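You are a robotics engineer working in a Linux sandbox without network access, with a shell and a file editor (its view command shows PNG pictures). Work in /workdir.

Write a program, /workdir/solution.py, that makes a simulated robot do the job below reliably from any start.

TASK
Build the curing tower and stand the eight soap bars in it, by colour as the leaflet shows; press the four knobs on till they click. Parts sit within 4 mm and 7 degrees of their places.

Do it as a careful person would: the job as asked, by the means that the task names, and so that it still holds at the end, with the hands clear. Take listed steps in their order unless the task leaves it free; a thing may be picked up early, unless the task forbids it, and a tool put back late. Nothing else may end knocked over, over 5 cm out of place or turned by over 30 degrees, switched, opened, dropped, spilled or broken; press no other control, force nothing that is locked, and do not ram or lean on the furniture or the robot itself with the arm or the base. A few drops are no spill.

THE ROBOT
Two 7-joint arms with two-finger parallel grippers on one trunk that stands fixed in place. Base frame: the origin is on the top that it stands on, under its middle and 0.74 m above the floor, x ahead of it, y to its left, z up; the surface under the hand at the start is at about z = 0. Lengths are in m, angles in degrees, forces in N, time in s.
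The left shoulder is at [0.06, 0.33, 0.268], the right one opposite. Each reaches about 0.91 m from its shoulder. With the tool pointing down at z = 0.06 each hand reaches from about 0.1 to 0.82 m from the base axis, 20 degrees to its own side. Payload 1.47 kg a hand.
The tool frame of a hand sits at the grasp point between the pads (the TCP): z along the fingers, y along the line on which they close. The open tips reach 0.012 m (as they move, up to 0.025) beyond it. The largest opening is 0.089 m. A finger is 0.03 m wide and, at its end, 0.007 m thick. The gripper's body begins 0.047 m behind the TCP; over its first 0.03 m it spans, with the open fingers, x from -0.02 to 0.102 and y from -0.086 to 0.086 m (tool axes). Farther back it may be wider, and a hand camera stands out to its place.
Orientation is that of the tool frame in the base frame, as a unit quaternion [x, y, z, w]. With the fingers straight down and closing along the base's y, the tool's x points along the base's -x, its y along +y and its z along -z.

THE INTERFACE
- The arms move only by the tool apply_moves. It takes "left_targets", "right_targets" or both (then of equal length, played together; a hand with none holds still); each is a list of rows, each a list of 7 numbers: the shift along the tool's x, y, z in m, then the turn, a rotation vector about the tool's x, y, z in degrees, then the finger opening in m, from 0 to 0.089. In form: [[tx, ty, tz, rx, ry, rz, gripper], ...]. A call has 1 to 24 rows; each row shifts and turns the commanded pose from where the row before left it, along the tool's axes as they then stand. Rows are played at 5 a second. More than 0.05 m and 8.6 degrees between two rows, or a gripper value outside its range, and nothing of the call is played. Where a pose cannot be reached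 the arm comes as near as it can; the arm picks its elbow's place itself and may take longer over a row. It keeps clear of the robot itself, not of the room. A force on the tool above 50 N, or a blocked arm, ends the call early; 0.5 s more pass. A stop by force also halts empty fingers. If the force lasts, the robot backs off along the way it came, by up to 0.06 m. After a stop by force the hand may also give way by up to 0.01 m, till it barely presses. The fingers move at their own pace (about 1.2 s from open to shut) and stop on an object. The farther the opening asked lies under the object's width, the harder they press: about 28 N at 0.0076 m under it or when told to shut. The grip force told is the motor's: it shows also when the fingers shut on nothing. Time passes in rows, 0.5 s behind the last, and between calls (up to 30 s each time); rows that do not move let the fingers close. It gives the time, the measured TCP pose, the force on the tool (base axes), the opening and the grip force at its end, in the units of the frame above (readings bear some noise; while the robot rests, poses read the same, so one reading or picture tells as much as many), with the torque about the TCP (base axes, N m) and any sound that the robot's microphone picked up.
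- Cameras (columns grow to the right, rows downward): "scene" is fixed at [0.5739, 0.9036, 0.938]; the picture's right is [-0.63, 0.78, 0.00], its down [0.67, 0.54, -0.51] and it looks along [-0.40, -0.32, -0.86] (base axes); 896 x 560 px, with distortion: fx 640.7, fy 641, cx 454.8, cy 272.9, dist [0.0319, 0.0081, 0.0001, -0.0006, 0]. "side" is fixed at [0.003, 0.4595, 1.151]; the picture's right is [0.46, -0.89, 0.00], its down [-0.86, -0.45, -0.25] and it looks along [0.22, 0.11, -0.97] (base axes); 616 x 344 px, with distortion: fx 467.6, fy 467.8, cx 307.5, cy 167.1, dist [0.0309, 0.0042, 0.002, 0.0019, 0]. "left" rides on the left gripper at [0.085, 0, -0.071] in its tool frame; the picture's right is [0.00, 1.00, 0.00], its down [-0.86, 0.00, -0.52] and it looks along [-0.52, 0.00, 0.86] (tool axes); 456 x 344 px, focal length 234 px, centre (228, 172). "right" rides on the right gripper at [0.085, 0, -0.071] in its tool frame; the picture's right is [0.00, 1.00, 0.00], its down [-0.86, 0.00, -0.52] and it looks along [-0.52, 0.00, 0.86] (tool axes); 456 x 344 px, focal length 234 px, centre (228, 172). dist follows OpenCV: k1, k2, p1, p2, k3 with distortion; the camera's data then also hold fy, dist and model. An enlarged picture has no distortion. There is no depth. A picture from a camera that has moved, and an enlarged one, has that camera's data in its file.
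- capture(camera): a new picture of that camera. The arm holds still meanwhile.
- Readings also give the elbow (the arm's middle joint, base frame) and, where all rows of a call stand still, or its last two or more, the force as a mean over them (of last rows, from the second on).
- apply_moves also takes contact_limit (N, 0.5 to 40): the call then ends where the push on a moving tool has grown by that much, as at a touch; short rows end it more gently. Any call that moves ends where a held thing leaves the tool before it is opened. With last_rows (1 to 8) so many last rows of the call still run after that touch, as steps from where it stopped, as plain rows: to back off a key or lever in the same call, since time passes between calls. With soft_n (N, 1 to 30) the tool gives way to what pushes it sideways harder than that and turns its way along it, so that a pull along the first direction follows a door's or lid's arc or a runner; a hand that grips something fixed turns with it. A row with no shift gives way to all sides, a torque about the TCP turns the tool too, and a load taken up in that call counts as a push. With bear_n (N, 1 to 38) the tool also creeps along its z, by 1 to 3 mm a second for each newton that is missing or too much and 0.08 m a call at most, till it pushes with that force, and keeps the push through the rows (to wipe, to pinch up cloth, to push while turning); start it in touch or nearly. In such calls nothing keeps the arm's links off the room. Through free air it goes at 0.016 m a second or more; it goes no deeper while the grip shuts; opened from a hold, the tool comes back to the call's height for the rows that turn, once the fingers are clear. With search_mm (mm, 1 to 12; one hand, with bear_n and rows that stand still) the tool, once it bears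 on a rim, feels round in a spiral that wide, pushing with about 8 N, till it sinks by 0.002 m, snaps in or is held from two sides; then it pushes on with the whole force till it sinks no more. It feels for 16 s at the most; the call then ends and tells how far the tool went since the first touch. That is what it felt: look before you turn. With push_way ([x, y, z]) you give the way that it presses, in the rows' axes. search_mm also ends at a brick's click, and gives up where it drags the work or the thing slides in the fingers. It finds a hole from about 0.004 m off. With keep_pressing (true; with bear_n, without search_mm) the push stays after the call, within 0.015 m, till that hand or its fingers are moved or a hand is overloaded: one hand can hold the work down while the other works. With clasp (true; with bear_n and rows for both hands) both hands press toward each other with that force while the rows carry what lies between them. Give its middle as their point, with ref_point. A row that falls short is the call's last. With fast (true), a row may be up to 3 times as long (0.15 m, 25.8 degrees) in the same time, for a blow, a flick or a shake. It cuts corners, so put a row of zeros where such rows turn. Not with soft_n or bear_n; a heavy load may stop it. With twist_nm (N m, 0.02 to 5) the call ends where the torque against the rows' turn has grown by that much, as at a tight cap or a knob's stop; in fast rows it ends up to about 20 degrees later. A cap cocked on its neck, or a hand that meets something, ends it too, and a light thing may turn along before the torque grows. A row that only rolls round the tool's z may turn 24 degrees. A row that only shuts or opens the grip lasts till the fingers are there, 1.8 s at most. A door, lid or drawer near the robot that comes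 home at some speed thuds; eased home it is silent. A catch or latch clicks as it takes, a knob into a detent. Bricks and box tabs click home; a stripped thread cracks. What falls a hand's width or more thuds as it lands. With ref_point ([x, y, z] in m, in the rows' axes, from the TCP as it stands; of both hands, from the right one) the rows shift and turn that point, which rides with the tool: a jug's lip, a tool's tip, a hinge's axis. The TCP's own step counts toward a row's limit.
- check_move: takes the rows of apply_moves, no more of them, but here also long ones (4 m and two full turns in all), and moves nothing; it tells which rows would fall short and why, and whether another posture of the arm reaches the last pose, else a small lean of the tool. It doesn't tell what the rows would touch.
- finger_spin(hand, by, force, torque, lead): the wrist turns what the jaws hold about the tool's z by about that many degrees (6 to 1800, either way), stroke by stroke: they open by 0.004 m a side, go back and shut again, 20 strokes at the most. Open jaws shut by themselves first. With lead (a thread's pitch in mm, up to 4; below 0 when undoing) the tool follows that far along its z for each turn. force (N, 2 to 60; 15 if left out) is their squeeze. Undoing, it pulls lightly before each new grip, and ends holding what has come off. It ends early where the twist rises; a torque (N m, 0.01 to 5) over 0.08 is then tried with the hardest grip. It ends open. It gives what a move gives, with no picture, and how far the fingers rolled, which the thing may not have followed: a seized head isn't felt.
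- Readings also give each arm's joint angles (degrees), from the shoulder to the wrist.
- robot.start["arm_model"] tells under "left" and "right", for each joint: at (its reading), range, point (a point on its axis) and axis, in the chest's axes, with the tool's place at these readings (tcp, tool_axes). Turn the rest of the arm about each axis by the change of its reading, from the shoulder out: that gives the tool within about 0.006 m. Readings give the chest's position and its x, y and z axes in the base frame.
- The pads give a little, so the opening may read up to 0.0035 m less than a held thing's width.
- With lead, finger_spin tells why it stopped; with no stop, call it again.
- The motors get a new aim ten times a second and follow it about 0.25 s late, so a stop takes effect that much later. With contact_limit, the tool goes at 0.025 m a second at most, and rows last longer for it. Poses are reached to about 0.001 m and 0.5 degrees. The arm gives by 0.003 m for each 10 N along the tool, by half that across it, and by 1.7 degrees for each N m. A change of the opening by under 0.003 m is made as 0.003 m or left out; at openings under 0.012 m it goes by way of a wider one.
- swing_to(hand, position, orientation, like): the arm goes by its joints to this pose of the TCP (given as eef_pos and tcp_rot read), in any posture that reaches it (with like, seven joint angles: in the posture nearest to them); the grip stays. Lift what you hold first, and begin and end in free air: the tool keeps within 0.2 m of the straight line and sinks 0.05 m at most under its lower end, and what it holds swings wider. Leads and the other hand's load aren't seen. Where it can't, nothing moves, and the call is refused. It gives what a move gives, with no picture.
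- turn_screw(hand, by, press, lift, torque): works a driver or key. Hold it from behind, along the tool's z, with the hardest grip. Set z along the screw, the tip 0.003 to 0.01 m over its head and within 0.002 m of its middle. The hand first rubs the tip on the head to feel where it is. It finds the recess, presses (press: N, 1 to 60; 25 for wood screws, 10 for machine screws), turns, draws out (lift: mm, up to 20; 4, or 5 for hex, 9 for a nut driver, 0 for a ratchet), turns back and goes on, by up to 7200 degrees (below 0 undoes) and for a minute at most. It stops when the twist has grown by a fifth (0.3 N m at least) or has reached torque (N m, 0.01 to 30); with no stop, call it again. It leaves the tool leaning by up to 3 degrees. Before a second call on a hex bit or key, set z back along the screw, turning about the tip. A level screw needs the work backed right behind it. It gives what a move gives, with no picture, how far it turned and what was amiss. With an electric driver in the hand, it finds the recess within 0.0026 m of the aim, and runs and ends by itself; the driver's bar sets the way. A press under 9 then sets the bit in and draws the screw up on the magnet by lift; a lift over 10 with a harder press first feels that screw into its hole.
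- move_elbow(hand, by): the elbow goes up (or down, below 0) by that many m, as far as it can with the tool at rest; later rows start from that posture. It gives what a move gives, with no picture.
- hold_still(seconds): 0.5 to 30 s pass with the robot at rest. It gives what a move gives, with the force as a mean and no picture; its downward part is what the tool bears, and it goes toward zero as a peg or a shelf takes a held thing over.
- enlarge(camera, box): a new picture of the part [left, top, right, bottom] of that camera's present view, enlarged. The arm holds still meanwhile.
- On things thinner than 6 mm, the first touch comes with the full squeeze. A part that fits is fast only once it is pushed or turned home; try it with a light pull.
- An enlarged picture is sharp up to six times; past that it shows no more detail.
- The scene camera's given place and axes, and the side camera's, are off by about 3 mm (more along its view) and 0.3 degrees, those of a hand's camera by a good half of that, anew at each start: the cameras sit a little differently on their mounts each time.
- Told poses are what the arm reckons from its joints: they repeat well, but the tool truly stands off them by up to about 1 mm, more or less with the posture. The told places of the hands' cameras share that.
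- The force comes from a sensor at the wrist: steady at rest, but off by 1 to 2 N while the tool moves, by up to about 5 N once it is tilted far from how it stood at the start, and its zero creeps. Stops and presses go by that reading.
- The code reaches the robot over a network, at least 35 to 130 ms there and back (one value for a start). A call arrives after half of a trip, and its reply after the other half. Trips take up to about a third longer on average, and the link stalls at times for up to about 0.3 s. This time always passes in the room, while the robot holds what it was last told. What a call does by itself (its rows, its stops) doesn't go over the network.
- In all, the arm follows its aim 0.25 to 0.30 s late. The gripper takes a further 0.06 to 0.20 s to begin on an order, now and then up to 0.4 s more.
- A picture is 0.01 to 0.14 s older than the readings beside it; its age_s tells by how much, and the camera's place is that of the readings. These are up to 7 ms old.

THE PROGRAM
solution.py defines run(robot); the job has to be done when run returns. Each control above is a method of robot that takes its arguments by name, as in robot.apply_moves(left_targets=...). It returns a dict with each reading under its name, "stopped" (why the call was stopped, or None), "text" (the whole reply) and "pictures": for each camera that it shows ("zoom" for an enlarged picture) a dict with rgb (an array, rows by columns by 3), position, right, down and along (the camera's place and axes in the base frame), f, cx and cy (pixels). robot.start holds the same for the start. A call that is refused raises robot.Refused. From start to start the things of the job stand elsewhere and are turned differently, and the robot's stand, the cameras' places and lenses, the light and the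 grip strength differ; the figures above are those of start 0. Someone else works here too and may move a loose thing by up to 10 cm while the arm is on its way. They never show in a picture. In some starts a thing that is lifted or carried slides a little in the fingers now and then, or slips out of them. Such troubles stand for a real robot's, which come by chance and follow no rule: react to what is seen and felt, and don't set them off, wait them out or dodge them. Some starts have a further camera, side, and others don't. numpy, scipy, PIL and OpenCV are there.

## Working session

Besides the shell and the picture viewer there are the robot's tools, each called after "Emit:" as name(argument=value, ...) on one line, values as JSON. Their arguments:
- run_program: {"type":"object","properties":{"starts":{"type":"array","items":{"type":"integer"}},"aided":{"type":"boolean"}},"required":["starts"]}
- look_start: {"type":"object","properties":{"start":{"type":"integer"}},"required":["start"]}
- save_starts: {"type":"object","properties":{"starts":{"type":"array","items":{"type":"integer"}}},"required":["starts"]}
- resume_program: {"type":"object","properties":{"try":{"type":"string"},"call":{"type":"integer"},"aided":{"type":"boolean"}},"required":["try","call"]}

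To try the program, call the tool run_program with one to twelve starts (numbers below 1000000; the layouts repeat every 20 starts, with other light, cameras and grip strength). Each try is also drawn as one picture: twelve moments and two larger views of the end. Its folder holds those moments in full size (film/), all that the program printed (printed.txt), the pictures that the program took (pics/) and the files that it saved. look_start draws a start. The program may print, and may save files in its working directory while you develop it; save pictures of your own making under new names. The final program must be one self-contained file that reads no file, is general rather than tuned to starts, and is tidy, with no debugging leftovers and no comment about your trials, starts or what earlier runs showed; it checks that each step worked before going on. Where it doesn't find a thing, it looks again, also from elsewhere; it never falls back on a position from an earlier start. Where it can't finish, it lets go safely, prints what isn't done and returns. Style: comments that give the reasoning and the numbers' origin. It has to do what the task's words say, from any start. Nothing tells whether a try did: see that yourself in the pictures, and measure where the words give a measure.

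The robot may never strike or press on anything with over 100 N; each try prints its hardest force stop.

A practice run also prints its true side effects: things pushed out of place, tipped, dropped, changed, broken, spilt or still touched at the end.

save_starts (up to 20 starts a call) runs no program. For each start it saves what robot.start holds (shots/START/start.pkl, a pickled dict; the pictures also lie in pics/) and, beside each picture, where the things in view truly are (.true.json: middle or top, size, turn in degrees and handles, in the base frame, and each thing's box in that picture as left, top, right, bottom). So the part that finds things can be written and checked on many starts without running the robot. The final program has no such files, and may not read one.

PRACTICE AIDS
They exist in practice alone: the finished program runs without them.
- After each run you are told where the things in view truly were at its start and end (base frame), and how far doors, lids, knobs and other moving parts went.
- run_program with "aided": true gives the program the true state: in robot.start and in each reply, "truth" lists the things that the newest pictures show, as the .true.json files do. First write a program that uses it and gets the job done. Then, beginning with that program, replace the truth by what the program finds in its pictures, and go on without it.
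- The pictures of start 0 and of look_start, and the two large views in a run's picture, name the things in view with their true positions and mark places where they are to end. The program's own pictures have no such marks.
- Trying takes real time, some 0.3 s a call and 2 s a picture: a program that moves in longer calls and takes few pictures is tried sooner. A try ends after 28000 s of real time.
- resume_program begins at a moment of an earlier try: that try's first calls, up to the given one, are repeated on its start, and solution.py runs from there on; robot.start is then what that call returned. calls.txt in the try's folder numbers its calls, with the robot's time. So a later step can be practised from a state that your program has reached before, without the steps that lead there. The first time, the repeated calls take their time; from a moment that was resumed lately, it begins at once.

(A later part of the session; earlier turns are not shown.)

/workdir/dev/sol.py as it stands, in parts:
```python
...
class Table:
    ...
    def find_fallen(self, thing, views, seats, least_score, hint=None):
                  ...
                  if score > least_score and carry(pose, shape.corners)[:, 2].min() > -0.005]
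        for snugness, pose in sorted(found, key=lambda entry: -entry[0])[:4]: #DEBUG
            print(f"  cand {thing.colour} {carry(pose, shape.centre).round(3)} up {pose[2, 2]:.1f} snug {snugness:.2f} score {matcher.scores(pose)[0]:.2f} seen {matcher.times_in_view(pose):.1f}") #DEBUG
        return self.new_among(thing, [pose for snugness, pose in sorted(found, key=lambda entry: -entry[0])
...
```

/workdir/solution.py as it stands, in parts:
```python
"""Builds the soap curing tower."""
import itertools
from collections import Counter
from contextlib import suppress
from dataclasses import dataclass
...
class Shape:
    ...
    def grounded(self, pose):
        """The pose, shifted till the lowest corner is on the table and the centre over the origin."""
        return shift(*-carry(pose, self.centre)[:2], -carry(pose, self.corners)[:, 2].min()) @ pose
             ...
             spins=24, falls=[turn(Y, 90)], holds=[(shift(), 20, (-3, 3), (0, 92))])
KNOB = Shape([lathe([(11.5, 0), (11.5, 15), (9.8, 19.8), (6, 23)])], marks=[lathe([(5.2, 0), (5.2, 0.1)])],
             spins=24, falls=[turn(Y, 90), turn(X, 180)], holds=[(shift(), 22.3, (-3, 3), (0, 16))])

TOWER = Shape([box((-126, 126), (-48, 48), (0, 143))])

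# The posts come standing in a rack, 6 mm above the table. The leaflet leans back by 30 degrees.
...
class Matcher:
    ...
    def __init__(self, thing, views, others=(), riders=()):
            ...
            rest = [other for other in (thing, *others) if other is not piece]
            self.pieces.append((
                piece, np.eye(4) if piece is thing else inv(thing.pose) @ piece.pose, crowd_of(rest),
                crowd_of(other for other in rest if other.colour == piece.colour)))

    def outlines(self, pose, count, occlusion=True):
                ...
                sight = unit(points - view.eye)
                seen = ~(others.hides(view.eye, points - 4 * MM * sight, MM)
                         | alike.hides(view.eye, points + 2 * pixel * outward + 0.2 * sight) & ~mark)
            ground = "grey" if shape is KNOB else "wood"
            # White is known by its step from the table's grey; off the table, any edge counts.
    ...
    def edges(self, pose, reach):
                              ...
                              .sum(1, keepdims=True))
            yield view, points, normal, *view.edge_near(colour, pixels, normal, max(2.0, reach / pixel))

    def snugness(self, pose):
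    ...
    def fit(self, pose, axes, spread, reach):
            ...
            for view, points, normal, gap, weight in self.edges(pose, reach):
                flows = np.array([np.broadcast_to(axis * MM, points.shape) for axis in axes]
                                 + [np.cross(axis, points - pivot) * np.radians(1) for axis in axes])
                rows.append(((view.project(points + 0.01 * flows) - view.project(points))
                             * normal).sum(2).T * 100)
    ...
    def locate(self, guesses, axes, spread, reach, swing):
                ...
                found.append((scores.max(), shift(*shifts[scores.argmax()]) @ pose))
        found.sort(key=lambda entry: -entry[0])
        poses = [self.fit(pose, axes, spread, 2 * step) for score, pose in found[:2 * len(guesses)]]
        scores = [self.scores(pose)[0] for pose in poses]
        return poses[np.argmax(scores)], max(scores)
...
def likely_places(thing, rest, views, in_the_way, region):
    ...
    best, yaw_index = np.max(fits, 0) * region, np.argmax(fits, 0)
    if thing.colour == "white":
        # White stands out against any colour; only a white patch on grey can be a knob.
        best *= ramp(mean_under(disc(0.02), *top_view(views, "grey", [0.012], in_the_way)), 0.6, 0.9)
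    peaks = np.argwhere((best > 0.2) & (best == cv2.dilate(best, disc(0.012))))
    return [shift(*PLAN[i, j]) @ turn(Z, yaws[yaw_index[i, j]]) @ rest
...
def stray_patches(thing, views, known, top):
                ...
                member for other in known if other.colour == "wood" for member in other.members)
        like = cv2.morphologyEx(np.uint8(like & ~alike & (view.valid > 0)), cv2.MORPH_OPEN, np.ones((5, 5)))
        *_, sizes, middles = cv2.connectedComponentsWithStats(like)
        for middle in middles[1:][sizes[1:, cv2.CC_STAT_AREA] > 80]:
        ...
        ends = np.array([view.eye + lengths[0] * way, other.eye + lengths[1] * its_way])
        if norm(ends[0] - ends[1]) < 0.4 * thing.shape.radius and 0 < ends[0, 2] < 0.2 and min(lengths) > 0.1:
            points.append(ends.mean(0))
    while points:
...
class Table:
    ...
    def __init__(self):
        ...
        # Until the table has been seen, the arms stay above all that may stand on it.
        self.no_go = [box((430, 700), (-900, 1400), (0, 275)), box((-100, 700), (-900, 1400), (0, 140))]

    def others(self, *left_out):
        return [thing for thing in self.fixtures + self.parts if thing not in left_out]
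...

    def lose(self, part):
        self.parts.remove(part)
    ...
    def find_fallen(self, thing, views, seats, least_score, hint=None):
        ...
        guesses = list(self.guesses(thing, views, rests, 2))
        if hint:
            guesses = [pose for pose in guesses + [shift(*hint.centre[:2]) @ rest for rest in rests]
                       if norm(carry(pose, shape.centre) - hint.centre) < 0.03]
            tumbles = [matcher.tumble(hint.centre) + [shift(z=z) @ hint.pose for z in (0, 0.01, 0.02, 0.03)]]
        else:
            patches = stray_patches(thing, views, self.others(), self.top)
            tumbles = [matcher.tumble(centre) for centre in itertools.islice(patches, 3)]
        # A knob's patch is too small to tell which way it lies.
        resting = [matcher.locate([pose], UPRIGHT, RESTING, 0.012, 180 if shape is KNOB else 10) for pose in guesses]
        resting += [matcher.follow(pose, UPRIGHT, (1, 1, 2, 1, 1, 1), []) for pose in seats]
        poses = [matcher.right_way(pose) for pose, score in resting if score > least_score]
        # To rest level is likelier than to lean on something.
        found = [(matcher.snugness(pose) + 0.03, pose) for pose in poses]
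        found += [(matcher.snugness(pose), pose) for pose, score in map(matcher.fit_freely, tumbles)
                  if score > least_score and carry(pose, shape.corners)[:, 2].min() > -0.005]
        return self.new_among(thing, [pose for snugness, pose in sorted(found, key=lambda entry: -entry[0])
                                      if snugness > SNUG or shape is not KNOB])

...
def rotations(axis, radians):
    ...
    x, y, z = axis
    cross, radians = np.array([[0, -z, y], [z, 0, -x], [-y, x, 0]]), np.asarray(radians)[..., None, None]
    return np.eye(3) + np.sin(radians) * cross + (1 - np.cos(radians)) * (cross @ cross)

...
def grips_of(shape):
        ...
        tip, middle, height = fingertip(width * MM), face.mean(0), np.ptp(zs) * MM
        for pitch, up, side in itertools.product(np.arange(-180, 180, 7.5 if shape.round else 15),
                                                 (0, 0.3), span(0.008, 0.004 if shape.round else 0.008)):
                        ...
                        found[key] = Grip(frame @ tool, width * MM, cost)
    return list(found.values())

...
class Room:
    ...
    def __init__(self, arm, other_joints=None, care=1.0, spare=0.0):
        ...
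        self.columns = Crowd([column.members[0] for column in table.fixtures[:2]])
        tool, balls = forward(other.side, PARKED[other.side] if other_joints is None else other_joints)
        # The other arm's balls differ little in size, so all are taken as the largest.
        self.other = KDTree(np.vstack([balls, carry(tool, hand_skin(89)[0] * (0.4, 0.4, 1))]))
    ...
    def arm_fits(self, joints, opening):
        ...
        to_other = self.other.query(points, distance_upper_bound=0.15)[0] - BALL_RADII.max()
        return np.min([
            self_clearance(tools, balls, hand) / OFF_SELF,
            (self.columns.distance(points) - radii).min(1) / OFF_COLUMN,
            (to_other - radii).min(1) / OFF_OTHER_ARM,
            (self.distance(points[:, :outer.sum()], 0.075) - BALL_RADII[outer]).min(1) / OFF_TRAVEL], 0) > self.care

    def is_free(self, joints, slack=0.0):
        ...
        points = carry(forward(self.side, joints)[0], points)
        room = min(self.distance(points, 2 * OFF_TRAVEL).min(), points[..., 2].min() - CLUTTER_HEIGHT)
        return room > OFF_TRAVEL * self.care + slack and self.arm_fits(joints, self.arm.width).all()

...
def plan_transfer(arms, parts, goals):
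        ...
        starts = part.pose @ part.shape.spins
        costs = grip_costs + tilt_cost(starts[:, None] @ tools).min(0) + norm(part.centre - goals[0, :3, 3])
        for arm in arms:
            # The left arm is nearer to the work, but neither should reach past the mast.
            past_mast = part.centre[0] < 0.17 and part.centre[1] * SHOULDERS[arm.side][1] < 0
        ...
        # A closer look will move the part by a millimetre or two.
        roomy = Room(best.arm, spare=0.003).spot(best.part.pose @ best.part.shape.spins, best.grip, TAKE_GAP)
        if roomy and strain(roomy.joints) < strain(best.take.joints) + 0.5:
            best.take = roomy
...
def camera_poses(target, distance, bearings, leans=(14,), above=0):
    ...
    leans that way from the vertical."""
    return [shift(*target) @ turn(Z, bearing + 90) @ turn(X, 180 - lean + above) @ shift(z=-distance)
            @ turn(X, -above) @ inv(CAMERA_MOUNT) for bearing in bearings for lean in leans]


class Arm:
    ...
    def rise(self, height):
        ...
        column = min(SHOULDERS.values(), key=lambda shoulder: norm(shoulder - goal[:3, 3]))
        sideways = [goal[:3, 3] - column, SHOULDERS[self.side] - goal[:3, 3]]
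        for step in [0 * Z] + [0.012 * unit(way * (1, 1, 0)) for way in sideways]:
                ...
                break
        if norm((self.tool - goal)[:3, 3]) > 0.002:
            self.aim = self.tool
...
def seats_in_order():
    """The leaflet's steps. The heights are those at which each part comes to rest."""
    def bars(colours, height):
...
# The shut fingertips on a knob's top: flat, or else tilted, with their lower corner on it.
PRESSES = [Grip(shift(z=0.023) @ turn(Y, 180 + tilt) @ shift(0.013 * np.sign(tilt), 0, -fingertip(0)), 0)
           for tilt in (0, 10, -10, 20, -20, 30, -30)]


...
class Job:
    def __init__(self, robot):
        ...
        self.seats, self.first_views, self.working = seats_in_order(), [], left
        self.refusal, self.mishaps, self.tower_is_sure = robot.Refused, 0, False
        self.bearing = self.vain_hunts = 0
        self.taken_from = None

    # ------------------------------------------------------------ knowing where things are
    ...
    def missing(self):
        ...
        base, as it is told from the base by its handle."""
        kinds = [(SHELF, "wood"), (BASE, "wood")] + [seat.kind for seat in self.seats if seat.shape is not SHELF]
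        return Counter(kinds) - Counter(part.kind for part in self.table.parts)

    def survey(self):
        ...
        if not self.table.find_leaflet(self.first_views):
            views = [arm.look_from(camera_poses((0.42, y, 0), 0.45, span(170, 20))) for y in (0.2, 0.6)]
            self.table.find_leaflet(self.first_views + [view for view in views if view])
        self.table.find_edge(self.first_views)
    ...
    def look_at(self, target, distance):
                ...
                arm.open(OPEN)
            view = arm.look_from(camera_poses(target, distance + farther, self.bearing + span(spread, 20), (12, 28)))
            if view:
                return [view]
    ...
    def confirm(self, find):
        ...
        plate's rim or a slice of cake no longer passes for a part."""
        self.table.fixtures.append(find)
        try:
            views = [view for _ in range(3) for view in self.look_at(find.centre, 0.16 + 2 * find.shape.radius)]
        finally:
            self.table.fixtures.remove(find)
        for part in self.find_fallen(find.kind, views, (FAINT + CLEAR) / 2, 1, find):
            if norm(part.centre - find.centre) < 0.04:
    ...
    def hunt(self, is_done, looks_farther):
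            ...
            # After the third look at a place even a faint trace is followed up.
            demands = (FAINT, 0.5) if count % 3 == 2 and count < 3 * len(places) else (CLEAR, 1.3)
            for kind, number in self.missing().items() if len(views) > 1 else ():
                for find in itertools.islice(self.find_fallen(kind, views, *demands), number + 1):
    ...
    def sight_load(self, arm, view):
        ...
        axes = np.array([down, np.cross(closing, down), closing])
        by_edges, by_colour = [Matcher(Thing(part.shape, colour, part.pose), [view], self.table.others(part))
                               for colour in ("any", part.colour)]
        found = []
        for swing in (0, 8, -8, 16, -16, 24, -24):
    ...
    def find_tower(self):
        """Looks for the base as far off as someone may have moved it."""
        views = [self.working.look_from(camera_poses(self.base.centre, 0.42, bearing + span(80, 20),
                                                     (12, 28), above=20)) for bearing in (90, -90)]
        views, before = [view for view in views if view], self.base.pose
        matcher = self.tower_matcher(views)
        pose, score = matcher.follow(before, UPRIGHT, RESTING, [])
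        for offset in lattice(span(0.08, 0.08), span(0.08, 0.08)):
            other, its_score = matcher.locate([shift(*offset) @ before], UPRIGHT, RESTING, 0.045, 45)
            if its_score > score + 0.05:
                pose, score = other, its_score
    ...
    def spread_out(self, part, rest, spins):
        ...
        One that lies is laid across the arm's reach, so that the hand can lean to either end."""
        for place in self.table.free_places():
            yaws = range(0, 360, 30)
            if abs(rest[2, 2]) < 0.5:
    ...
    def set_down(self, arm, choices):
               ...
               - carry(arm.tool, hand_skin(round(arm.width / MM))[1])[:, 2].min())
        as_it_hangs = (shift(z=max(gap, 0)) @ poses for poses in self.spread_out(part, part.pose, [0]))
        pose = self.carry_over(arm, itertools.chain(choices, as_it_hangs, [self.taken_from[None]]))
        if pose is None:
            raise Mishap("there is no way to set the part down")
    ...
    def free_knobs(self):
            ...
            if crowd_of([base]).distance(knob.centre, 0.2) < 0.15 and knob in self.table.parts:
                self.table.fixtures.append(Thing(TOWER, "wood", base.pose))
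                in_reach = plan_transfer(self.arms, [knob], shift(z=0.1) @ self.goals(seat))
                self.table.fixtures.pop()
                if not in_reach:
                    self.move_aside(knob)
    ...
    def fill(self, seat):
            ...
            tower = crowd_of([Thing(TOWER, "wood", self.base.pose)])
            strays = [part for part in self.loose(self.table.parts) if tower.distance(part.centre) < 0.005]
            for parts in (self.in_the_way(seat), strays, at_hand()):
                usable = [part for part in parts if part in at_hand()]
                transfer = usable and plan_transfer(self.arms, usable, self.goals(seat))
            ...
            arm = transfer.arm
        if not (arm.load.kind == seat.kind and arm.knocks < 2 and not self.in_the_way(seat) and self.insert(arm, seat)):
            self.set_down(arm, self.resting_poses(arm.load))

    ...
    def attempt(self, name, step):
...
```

```bash
cd /workdir; cp -r src dev/src_ctx8; cat > /tmp/e1.py <<'E'
exec(open('dev/ed.py').read())
between('a','"""Builds','import itertools','''"""Builds the soap curing tower: base, four bars, four posts, shelf, four knobs, four bars.

The hand cameras survey the table, and each part is found by fitting its shape's outline to the
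pictures. For every seat, a planner picks the arm, the grip and the postures that keep clear of
all that is known. The part is looked at again before it is gripped, in the hand, and once it is
seated; it goes in by feel, and a knob counts as home only when its click is heard. Whatever goes
wrong raises a Mishap, after which the robot looks for what has gone astray and tries anew.
"""
''')
sub('c','''"""The pose, shifted till the lowest corner is on the table and the centre over the origin."""''',
 '''"""The pose, shifted till it rests on the table with its centre over the origin."""''')
sub('c','''KNOB = Shape([lathe([(11.5, 0), (11.5, 15), (9.8, 19.8), (6, 23)])], marks=[lathe([(5.2, 0), (5.2, 0.1)])],
             spins=24, falls=[turn(Y, 90), turn(X, 180)], holds=[(shift(), 22.3, (-3, 3), (0, 16))])

TOWER''','''KNOB = Shape([lathe([(11.5, 0), (11.5, 15), (9.8, 19.8), (6, 23)])],
             marks=[lathe([(5.2, 0), (5.2, 0.1)])], spins=24, falls=[turn(Y, 90), turn(X, 180)],
             holds=[(shift(), 22.3, (-3, 3), (0, 16))])
# The room that the tower takes up once its knobs are on.
TOWER''')
sub('d','''            self.pieces.append((
                piece, np.eye(4) if piece is thing else inv(thing.pose) @ piece.pose, crowd_of(rest),
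                crowd_of(other for other in rest if other.colour == piece.colour)))
''','''            offset = np.eye(4) if piece is thing else inv(thing.pose) @ piece.pose
            alike = [other for other in rest if other.colour == piece.colour]
            self.pieces.append((piece, offset, crowd_of(rest), crowd_of(alike)))
''')
sub('d','''                seen = ~(others.hides(view.eye, points - 4 * MM * sight, MM)
                         | alike.hides(view.eye, points + 2 * pixel * outward + 0.2 * sight) & ~mark)
''','''                seen = ~others.hides(view.eye, points - 4 * MM * sight, MM)
                seen &= mark | ~alike.hides(view.eye, points + 2 * pixel * outward + 0.2 * sight)
''')
sub('d','''            yield view, points, normal, *view.edge_near(colour, pixels, normal, max(2.0, reach / pixel))
''','''            gap, sure = view.edge_near(colour, pixels, normal, max(2.0, reach / pixel))
            yield view, points, normal, gap, sure
''')
sub('d','''                flows = np.array([np.broadcast_to(axis * MM, points.shape) for axis in axes]
                                 + [np.cross(axis, points - pivot) * np.radians(1) for axis in axes])
''','''                flows = np.array([np.broadcast_to(axis * MM, points.shape) for axis in axes]
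                                 + [np.cross(np.radians(axis), points - pivot) for axis in axes])
''')
sub('d','for score, pose in found[:2 * len(guesses)]]','for _, pose in found[:2 * len(guesses)]]')
sub('e','''        best *= ramp(mean_under(disc(0.02), *top_view(views, "grey", [0.012], in_the_way)), 0.6, 0.9)
''','''        grey, seen = top_view(views, "grey", [0.012], in_the_way)
        best *= ramp(mean_under(disc(0.02), grey, seen), 0.6, 0.9)
''')
sub('e','''        like = cv2.morphologyEx(np.uint8(like & ~alike & (view.valid > 0)), cv2.MORPH_OPEN, np.ones((5, 5)))
''','''        like = np.uint8(like & ~alike & (view.valid > 0))
        like = cv2.morphologyEx(like, cv2.MORPH_OPEN, np.ones((5, 5)))
''')
sub('e','''        if thing.colour == "white":
            like = (view.likeness("grey") > 0.5)''','''        if thing.colour == "white":
            # On wood, a knob is a patch of the table's own hue.
            like = (view.likeness("grey") > 0.5)''')
sub('e','''        if norm(ends[0] - ends[1]) < 0.4 * thing.shape.radius and 0 < ends[0, 2] < 0.2 and min(lengths) > 0.1:
''','''        they_meet = norm(ends[0] - ends[1]) < 0.4 * thing.shape.radius
        if they_meet and 0 < ends[0, 2] < 0.2 and min(lengths) > 0.1:
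''')
sub('e','''        self.no_go = [box((430, 700), (-900, 1400), (0, 275)), box((-100, 700), (-900, 1400), (0, 140))]
''','''        self.no_go = [box((430, 700), (-900, 1400), (0, 275)),
                      box((-100, 700), (-900, 1400), (0, 140))]
''')
between('e','        if hint:\n','        resting += [matcher.follow','''        if hint:
            guesses += [shift(*hint.centre[:2]) @ rest for rest in rests]
            guesses = [pose for pose in guesses
                       if norm(carry(pose, shape.centre) - hint.centre) < 0.03]
            higher = [shift(z=z) @ hint.pose for z in (0, 0.01, 0.02, 0.03)]
            tumbles = [matcher.tumble(hint.centre) + higher]
        else:
            patches = stray_patches(thing, views, self.others(), self.top)
            tumbles = [matcher.tumble(centre) for centre in itertools.islice(patches, 3)]
        # A knob's patch is too small to tell which way it lies.
        swing = 180 if shape is KNOB else 10
        resting = [matcher.locate([pose], UPRIGHT, RESTING, 0.012, swing) for pose in guesses]
''')
sub('e','''        found += [(matcher.snugness(pose), pose) for pose, score in map(matcher.fit_freely, tumbles)
''','''        found += [(matcher.snugness(pose), pose) for pose, score in map(matcher.fit_freely, tumbles)
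''')
sub('e','''        for snugness, pose in sorted(found, key=lambda entry: -entry[0])[:4]: #DEBUG
''','''        found.sort(key=lambda entry: -entry[0])
        for snugness, pose in found[:4]: #DEBUG
''')
sub('e','''        return self.new_among(thing, [pose for snugness, pose in sorted(found, key=lambda entry: -entry[0])
''','''        return self.new_among(thing, [pose for snugness, pose in found
''')
sub('f','''    cross, radians = np.array([[0, -z, y], [z, 0, -x], [-y, x, 0]]), np.asarray(radians)[..., None, None]
''','''    cross = np.array([[0, -z, y], [z, 0, -x], [-y, x, 0]])
    radians = np.asarray(radians)[..., None, None]
''')
between('g','        for pitch, up, side in itertools.product','    return list(found.values())','''        pitches = np.arange(-180, 180, 7.5 if shape.round else 15)
        sides = span(0.008, 0.004 if shape.round else 0.008)
        for pitch, up, side in itertools.product(pitches, (0, 0.3), sides):
            line = shift(*middle + up * height * Z) @ turn(Y, pitch) @ shift(side, 0, -tip)
            across, _, along = carry(inv(line), face).T
            off_centre = abs(carry(inv(frame @ line), shape.centre)[0])
            for depth in np.arange(-0.045, 0.02, 0.001):
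                # The pads are 28 mm wide and reach from 1 to 38 mm behind the tips.
                touched = (abs(across) < 0.014) & (abs(along - depth - tip + 0.0195) < 0.0185)
                bite = np.ptp(along[touched]) if touched.mean() > 0.04 else 0
                if (min(0.3 * height, 0.008) < bite < 0.025
                        and along[touched].max() > depth + tip - 0.004):
                    lever = off_centre + abs(across[touched].mean())
                    cost = 0.4 * rank + 1.5 * abs(np.log(bite / 0.022)) + lever / 0.03
                    tool = line @ shift(z=depth)
                    key = rank, pitch, *(tool[:3, 3] / (0.004, 0.004, height / 14)).round()
                    if key not in found or cost < found[key].cost:
                        found[key] = Grip(frame @ tool, width * MM, cost)
''')
sub('g','''        tool, balls = forward(other.side, PARKED[other.side] if other_joints is None else other_joints)
''','''        other_joints = PARKED[other.side] if other_joints is None else other_joints
        tool, balls = forward(other.side, other_joints)
''')
sub('g','''        return np.min([
            self_clearance(tools, balls, hand) / OFF_SELF,
            (self.columns.distance(points) - radii).min(1) / OFF_COLUMN,
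            (to_other - radii).min(1) / OFF_OTHER_ARM,
            (self.distance(points[:, :outer.sum()], 0.075) - BALL_RADII[outer]).min(1) / OFF_TRAVEL], 0) > self.care
''','''        to_things = self.distance(points[:, :outer.sum()], 0.075) - BALL_RADII[outer]
        return np.min([self_clearance(tools, balls, hand) / OFF_SELF,
                       (self.columns.distance(points) - radii).min(1) / OFF_COLUMN,
                       (to_other - radii).min(1) / OFF_OTHER_ARM,
                       to_things.min(1) / OFF_TRAVEL], 0) > self.care
''')
sub('g','''        room = min(self.distance(points, 2 * OFF_TRAVEL).min(), points[..., 2].min() - CLUTTER_HEIGHT)
''','''        room = self.distance(points, 2 * OFF_TRAVEL).min()
        room = min(room, points[..., 2].min() - CLUTTER_HEIGHT)
''')
sub('g','''        costs = grip_costs + tilt_cost(starts[:, None] @ tools).min(0) + norm(part.centre - goals[0, :3, 3])
''','''        costs = grip_costs + tilt_cost(starts[:, None] @ tools).min(0)
        costs += norm(part.centre - goals[0, :3, 3])
''')
sub('g','''        roomy = Room(best.arm, spare=0.003).spot(best.part.pose @ best.part.shape.spins, best.grip, TAKE_GAP)
''','''        starts = best.part.pose @ best.part.shape.spins
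        roomy = Room(best.arm, spare=0.003).spot(starts, best.grip, TAKE_GAP)
''')
sub('h','''    return [shift(*target) @ turn(Z, bearing + 90) @ turn(X, 180 - lean + above) @ shift(z=-distance)
            @ turn(X, -above) @ inv(CAMERA_MOUNT) for bearing in bearings for lean in leans]
''','''    return [shift(*target) @ turn(Z, bearing + 90) @ turn(X, 180 - lean + above)
            @ shift(z=-distance) @ turn(X, -above) @ inv(CAMERA_MOUNT)
            for bearing in bearings for lean in leans]
''')
between('h','        sideways = [goal','        if norm((self.tool - goal)[:3, 3]) > 0.002:','''        stopped = self.play(goal)
        for way in (goal[:3, 3] - column, SHOULDERS[self.side] - goal[:3, 3]):
            if self.fell_short and not stopped:
                print("  RISE fell short") #DEBUG
                step = 0.012 * unit(way * (1, 1, 0))
                goal = shift(*step) @ goal
                self.play(shift(*step + 0.004 * Z) @ self.aim, contact_limit=8)
                stopped = self.play(goal)
        if stopped:
            raise self.failure("the arm was stopped as it rose")
''')
sub('i','''    """The leaflet's steps. The heights are those at which each part comes to rest."""''',
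'''    """The steps and the colours as the leaflet shows them; both rows of colours read the same
    from either end. The places were measured in pictures, and the heights by touch."""''')
sub('i','''PRESSES = [Grip(shift(z=0.023) @ turn(Y, 180 + tilt) @ shift(0.013 * np.sign(tilt), 0, -fingertip(0)), 0)
''','''PRESSES = [Grip(shift(z=0.023) @ turn(Y, 180 + tilt)
                @ shift(0.013 * np.sign(tilt), 0, -fingertip(0)), 0)
''')
sub('i','''        kinds = [(SHELF, "wood"), (BASE, "wood")] + [seat.kind for seat in self.seats if seat.shape is not SHELF]
''','''        kinds = [(SHELF, "wood"), (BASE, "wood")]
        kinds += [seat.kind for seat in self.seats if seat.shape is not SHELF]
''')
sub('i','''            views = [arm.look_from(camera_poses((0.42, y, 0), 0.45, span(170, 20))) for y in (0.2, 0.6)]
''','''            views = [self.working.look_from(camera_poses((0.42, y, 0), 0.45, span(170, 20)))
                     for y in (0.2, 0.6)]
''')
sub('i','''            view = arm.look_from(camera_poses(target, distance + farther, self.bearing + span(spread, 20), (12, 28)))
''','''            bearings = self.bearing + span(spread, 20)
            view = arm.look_from(camera_poses(target, distance + farther, bearings, (12, 28)))
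''')
sub('i','''        self.table.fixtures.append(find)
        try:
            views = [view for _ in range(3) for view in self.look_at(find.centre, 0.16 + 2 * find.shape.radius)]
        finally:
            self.table.fixtures.remove(find)
''','''        distance = 0.16 + 2 * find.shape.radius
        with self.table.supposing(find):
            views = [view for _ in range(3) for view in self.look_at(find.centre, distance)]
''')
sub('e','''    def lose(self, part):''','''    @contextmanager
    def supposing(self, thing):
        """For the time being, the arms keep off this thing as well."""
        self.fixtures.append(thing)
        try:
            yield
        finally:
            self.fixtures.remove(thing)

    def lose(self, part):''')
sub('a','from contextlib import suppress','from contextlib import contextmanager, suppress')
sub('i','''                self.table.fixtures.append(Thing(TOWER, "wood", base.pose))
                in_reach = plan_transfer(self.arms, [knob], shift(z=0.1) @ self.goals(seat))
                self.table.fixtures.pop()
''','''                with self.table.supposing(Thing(TOWER, "wood", base.pose)):
                    in_reach = plan_transfer(self.arms, [knob], shift(z=0.1) @ self.goals(seat))
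''')
sub('i','''            demands = (FAINT, 0.5) if count % 3 == 2 and count < 3 * len(places) else (CLEAR, 1.3)
''','''            demands = (FAINT, 0.5) if count % 3 == 2 and count < 3 * len(places) else (CLEAR, 1.3)
''')
sub('i','''        by_edges, by_colour = [Matcher(Thing(part.shape, colour, part.pose), [view], self.table.others(part))
                               for colour in ("any", part.colour)]
''','''        by_colour = Matcher(part, [view], self.table.others(part))
        by_edges = Matcher(Thing(part.shape, "any", part.pose), [view], self.table.others(part))
''')
sub('i','''        views = [self.working.look_from(camera_poses(self.base.centre, 0.42, bearing + span(80, 20),
                                                     (12, 28), above=20)) for bearing in (90, -90)]
        views, before = [view for view in views if view], self.base.pose
''','''        middle, before = self.base.centre, self.base.pose
        views = [self.working.look_from(camera_poses(middle, 0.42, bearings, (12, 28), above=20))
                 for bearings in (90 + span(80, 20), -90 + span(80, 20))]
        views = [view for view in views if view]
''')
sub('i','''            other, its_score = matcher.locate([shift(*offset) @ before], UPRIGHT, RESTING, 0.045, 45)
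''','''            guess = shift(*offset) @ before
            other, its_score = matcher.locate([guess], UPRIGHT, RESTING, 0.045, 45)
''')
sub('i','''        as_it_hangs = (shift(z=max(gap, 0)) @ poses for poses in self.spread_out(part, part.pose, [0]))
''','''        as_it_hangs = (shift(z=max(gap, 0)) @ poses
                       for poses in self.spread_out(part, part.pose, [0]))
''')
sub('i','''            strays = [part for part in self.loose(self.table.parts) if tower.distance(part.centre) < 0.005]
''','''            strays = [part for part in self.loose(self.table.parts)
                      if tower.distance(part.centre) < 0.005]
''')
sub('i','''        if not (arm.load.kind == seat.kind and arm.knocks < 2 and not self.in_the_way(seat) and self.insert(arm, seat)):
''','''        suits = arm.load.kind == seat.kind and arm.knocks < 2 and not self.in_the_way(seat)
        if not (suits and self.insert(arm, seat)):
''')
sub('i','''                done = [seat for seat in self.seats if seat.done]
                deck = list(itertools.takewhile(lambda seat: seat.shape in (SOAP, POST), done[::-1]))[::-1]
''','''                done = [seat for seat in self.seats if seat.done]
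                deck = done[-4:] if self.known_shelf_is_on else done
''')
sub('i','''                deck = done[-4:] if self.known_shelf_is_on else done
''','''                deck = done[-4:] if any(seat.shape is SHELF for seat in done) else done
''')
sub('i','''        self.refusal, self.mishaps, self.tower_is_sure = robot.Refused, 0, False
        self.bearing = self.vain_hunts = 0
        self.taken_from = None
''','''        self.bearing = self.mishaps = self.vain_hunts = 0
        self.taken_from, self.tower_is_sure = None, False
        # A fit or a plan that has nothing to go by ends in a numerical error.
        self.troubles = Mishap, robot.Refused, ValueError, ArithmeticError, cv2.error
''')
sub('i','''except (Mishap, self.refusal) as mishap:''','''except self.troubles as mishap:''')
sub('i','''suppress(Mishap, self.refusal)''','''suppress(*self.troubles)''',0)
sub('i','''    job.build()
    job.finish()''','''    try:
        job.build()
    finally:
        job.finish()''')
E
python3 /tmp/e1.py && ./build.sh final && awk 'length>100 {print FILENAME":"FNR": "$0}' solution.py; python3 -c "import solution" && python3 dev/unused.py; grep -n "refusal" solution.py; cat dev/dbg.py
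```

```text
solution.py:1875:             poses = np.array([shift(*place) @ turn(Z, yaw) @ part.shape.grounded(rest) @ turn(Z, spin)
unused: ['run']
1371:        stops, refusals = list(np.linspace(self.joints, joints, count + 1)[1:]), 0
1378:            except self.robot.Refused as refusal:
1381:                refusals += 1
1382:                if refusals > 3:
1383:                    raise self.failure(f"a swing was refused: {refusal}") from None
import pickle as _pk, time as _tm
_look=Arm.look; _n=[0]
def _lk(self):
    v=_look(self); _n[0]+=1
    nm={BASE:'BASE',SHELF:'SHELF',POST:'POST',KNOB:'KNOB',SOAP:'SOAP',RACK:'RACK',LEAFLET:'LEAFLET',COLUMN:'COLUMN',MAST:'MAST'}
    _pk.dump(dict(pic=self.pic,tool=self.tool,mount=self.mount,grey=self.grey,width=self.width,valid=v.valid>0,joints=self.joints,other=self.other.joints,no_go=[s.corners for s in self.table.no_go],top=self.table.top,to_clutter=self.table.to_clutter.astype(np.float16),grip=self.grip and (self.grip.tool,self.grip.width),side=self.side,truth=self.truth,
        parts=[(nm[t.shape],t.colour,t.pose,t is self.load) for t in self.table.others()]),open(f'v{_n[0]:03d}.pkl','wb'))
    x=''
    if self.load and self.truth:
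        c=carry(self.tool@inv(self.grip.tool),self.load.shape.centre)+.011*Z*(self.load.shape is SHELF); o=min(self.truth,key=lambda o:norm(o['centre']-c)); y=self.tool[:3,1]; d=unit(y*y[2]-Z)
        if norm(o['centre']-c)<.03: x=f" TRUE {(np.array([d,np.cross(y,d),y])@(o['centre']-c)/MM).round(1)} tilt {o['tilt']}"
    print(f'  [v{_n[0]} t={self.time:.0f} cpu={_tm.process_time():.0f}]'+x); return v
Arm.look=_lk
_run=run
class _R:
    def __init__(s,r): s.r=r; s.start=r.start; s.Refused=r.Refused; s.log=open('log.txt','w')
    def __getattr__(s,k):
        def f(**kw):
            d=getattr(s.r,k)(**kw)
            s.log.write(f"{k} { {a:(b if 'targets' not in a else (len(b),np.round(np.sum(b,0)[:6],4).tolist(),b[-1][6])) for a,b in kw.items()} }\n    {d['text'][:600]!r} {d.get('stopped')} {d['text'][d['text'].find('first touch'):][:50]!r}\n"); s.log.flush()
            if 'time_s' in d: Arm.time=d['time_s']
            if k=='capture': Arm.pic=d['pictures'][kw['camera']]; Arm.truth=d.get('truth')
            if d.get('heard'): print('    heard',d['heard'],k)
            if d.get('stopped') and 'contact_limit' not in kw and 'search_mm' not in kw: print('    stopped',k,d['stopped'])
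            return d
        return f
_print=print; _dbg=[]
def print(*a):
    if not _dbg: _dbg.append(open('dbg.txt','w'))
    s=' '.join(map(str,a)); _dbg[0].write(s+'\n'); _dbg[0].flush()
    if not s.startswith((' ','found','==')): _print(s[:110])
def run(robot):
    _run(_R(robot)); print(f'time {Arm.time:.0f} looks {_n[0]} cpu {_tm.process_time():.0f}')
```

```bash
cd /workdir; cat > /tmp/e2.py <<'E'
exec(open('dev/ed.py').read())
sub('i','''            poses = np.array([shift(*place) @ turn(Z, yaw) @ part.shape.grounded(rest) @ turn(Z, spin)
''','''            poses = np.array([shift(*place) @ turn(Z, yaw) @ grounded @ turn(Z, spin)
''')
sub('i','''        for place in self.table.free_places():
            yaws = range''','''        grounded = part.shape.grounded(rest)
        for place in self.table.free_places():
            yaws = range''')
sub('i','''            print(f"{name}: {mishap}")
''','''            print(f"{name}: {mishap}")
            if not isinstance(mishap, Mishap): print("  TRACEBACK", __import__("traceback").format_exc()) #DEBUG
''')
E
python3 /tmp/e2.py && ./build.sh final && awk 'length>100 {print FILENAME":"FNR": "$0}' solution.py; ./build.sh dev/dbg.py; python3 -c "import solution"; cat dev/anom.sh
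```

```text
#!/bin/bash
# anomalies of a run: searches, misses, mishaps, odd scores
for d in runs/$1*; do echo "## $(basename $d) snaps $(grep -c 'heard.*snap' $d/dbg.txt)"; awk '
/^==/ {seat=$2; next}
/\[v[0-9]+ / {match($0,/v[0-9]+/); v=substr($0,RSTART,RLENGTH); if (match($0,/TRUE.*/)) t=substr($0,RSTART+5,RLENGTH); next}
/load score/ {l=$3; if ($3<0.9) printf "%s %s load %s; ",seat,v,$3; next}
/tower score/ {if ($3<0.5) printf "%s %s tower %s; ",seat,v,$3; next}
/touch at/ {touch=$NF; next}
/SEARCH/ {printf "%s %s [%s S%s %s (true %s); ",seat,v,touch,substr($2,1,1),substr($0,index($0,"[")),t; next}
/MISS.*-1[01]\.|MISS.* -9\./ {next}
/MISS|REFUSED|LOST|FIND|stopped|thud|DROP/ {printf "%s %s %s; ",seat,v,substr($0,1,60); next}
/^found/ {if (seat) printf "%s %s; ",v,$0; next}
/^[a-zA-Z]/ {printf "\n%s %s\n",v,substr($0,1,70)}' $d/dbg.txt | sed 's/  */ /g; s/\[ /[/g; s/ \]/]/g; s/ tilt 0//g' | grep -v '^$\|complete\| time ' | cut -c1-${2:-900}; done
```

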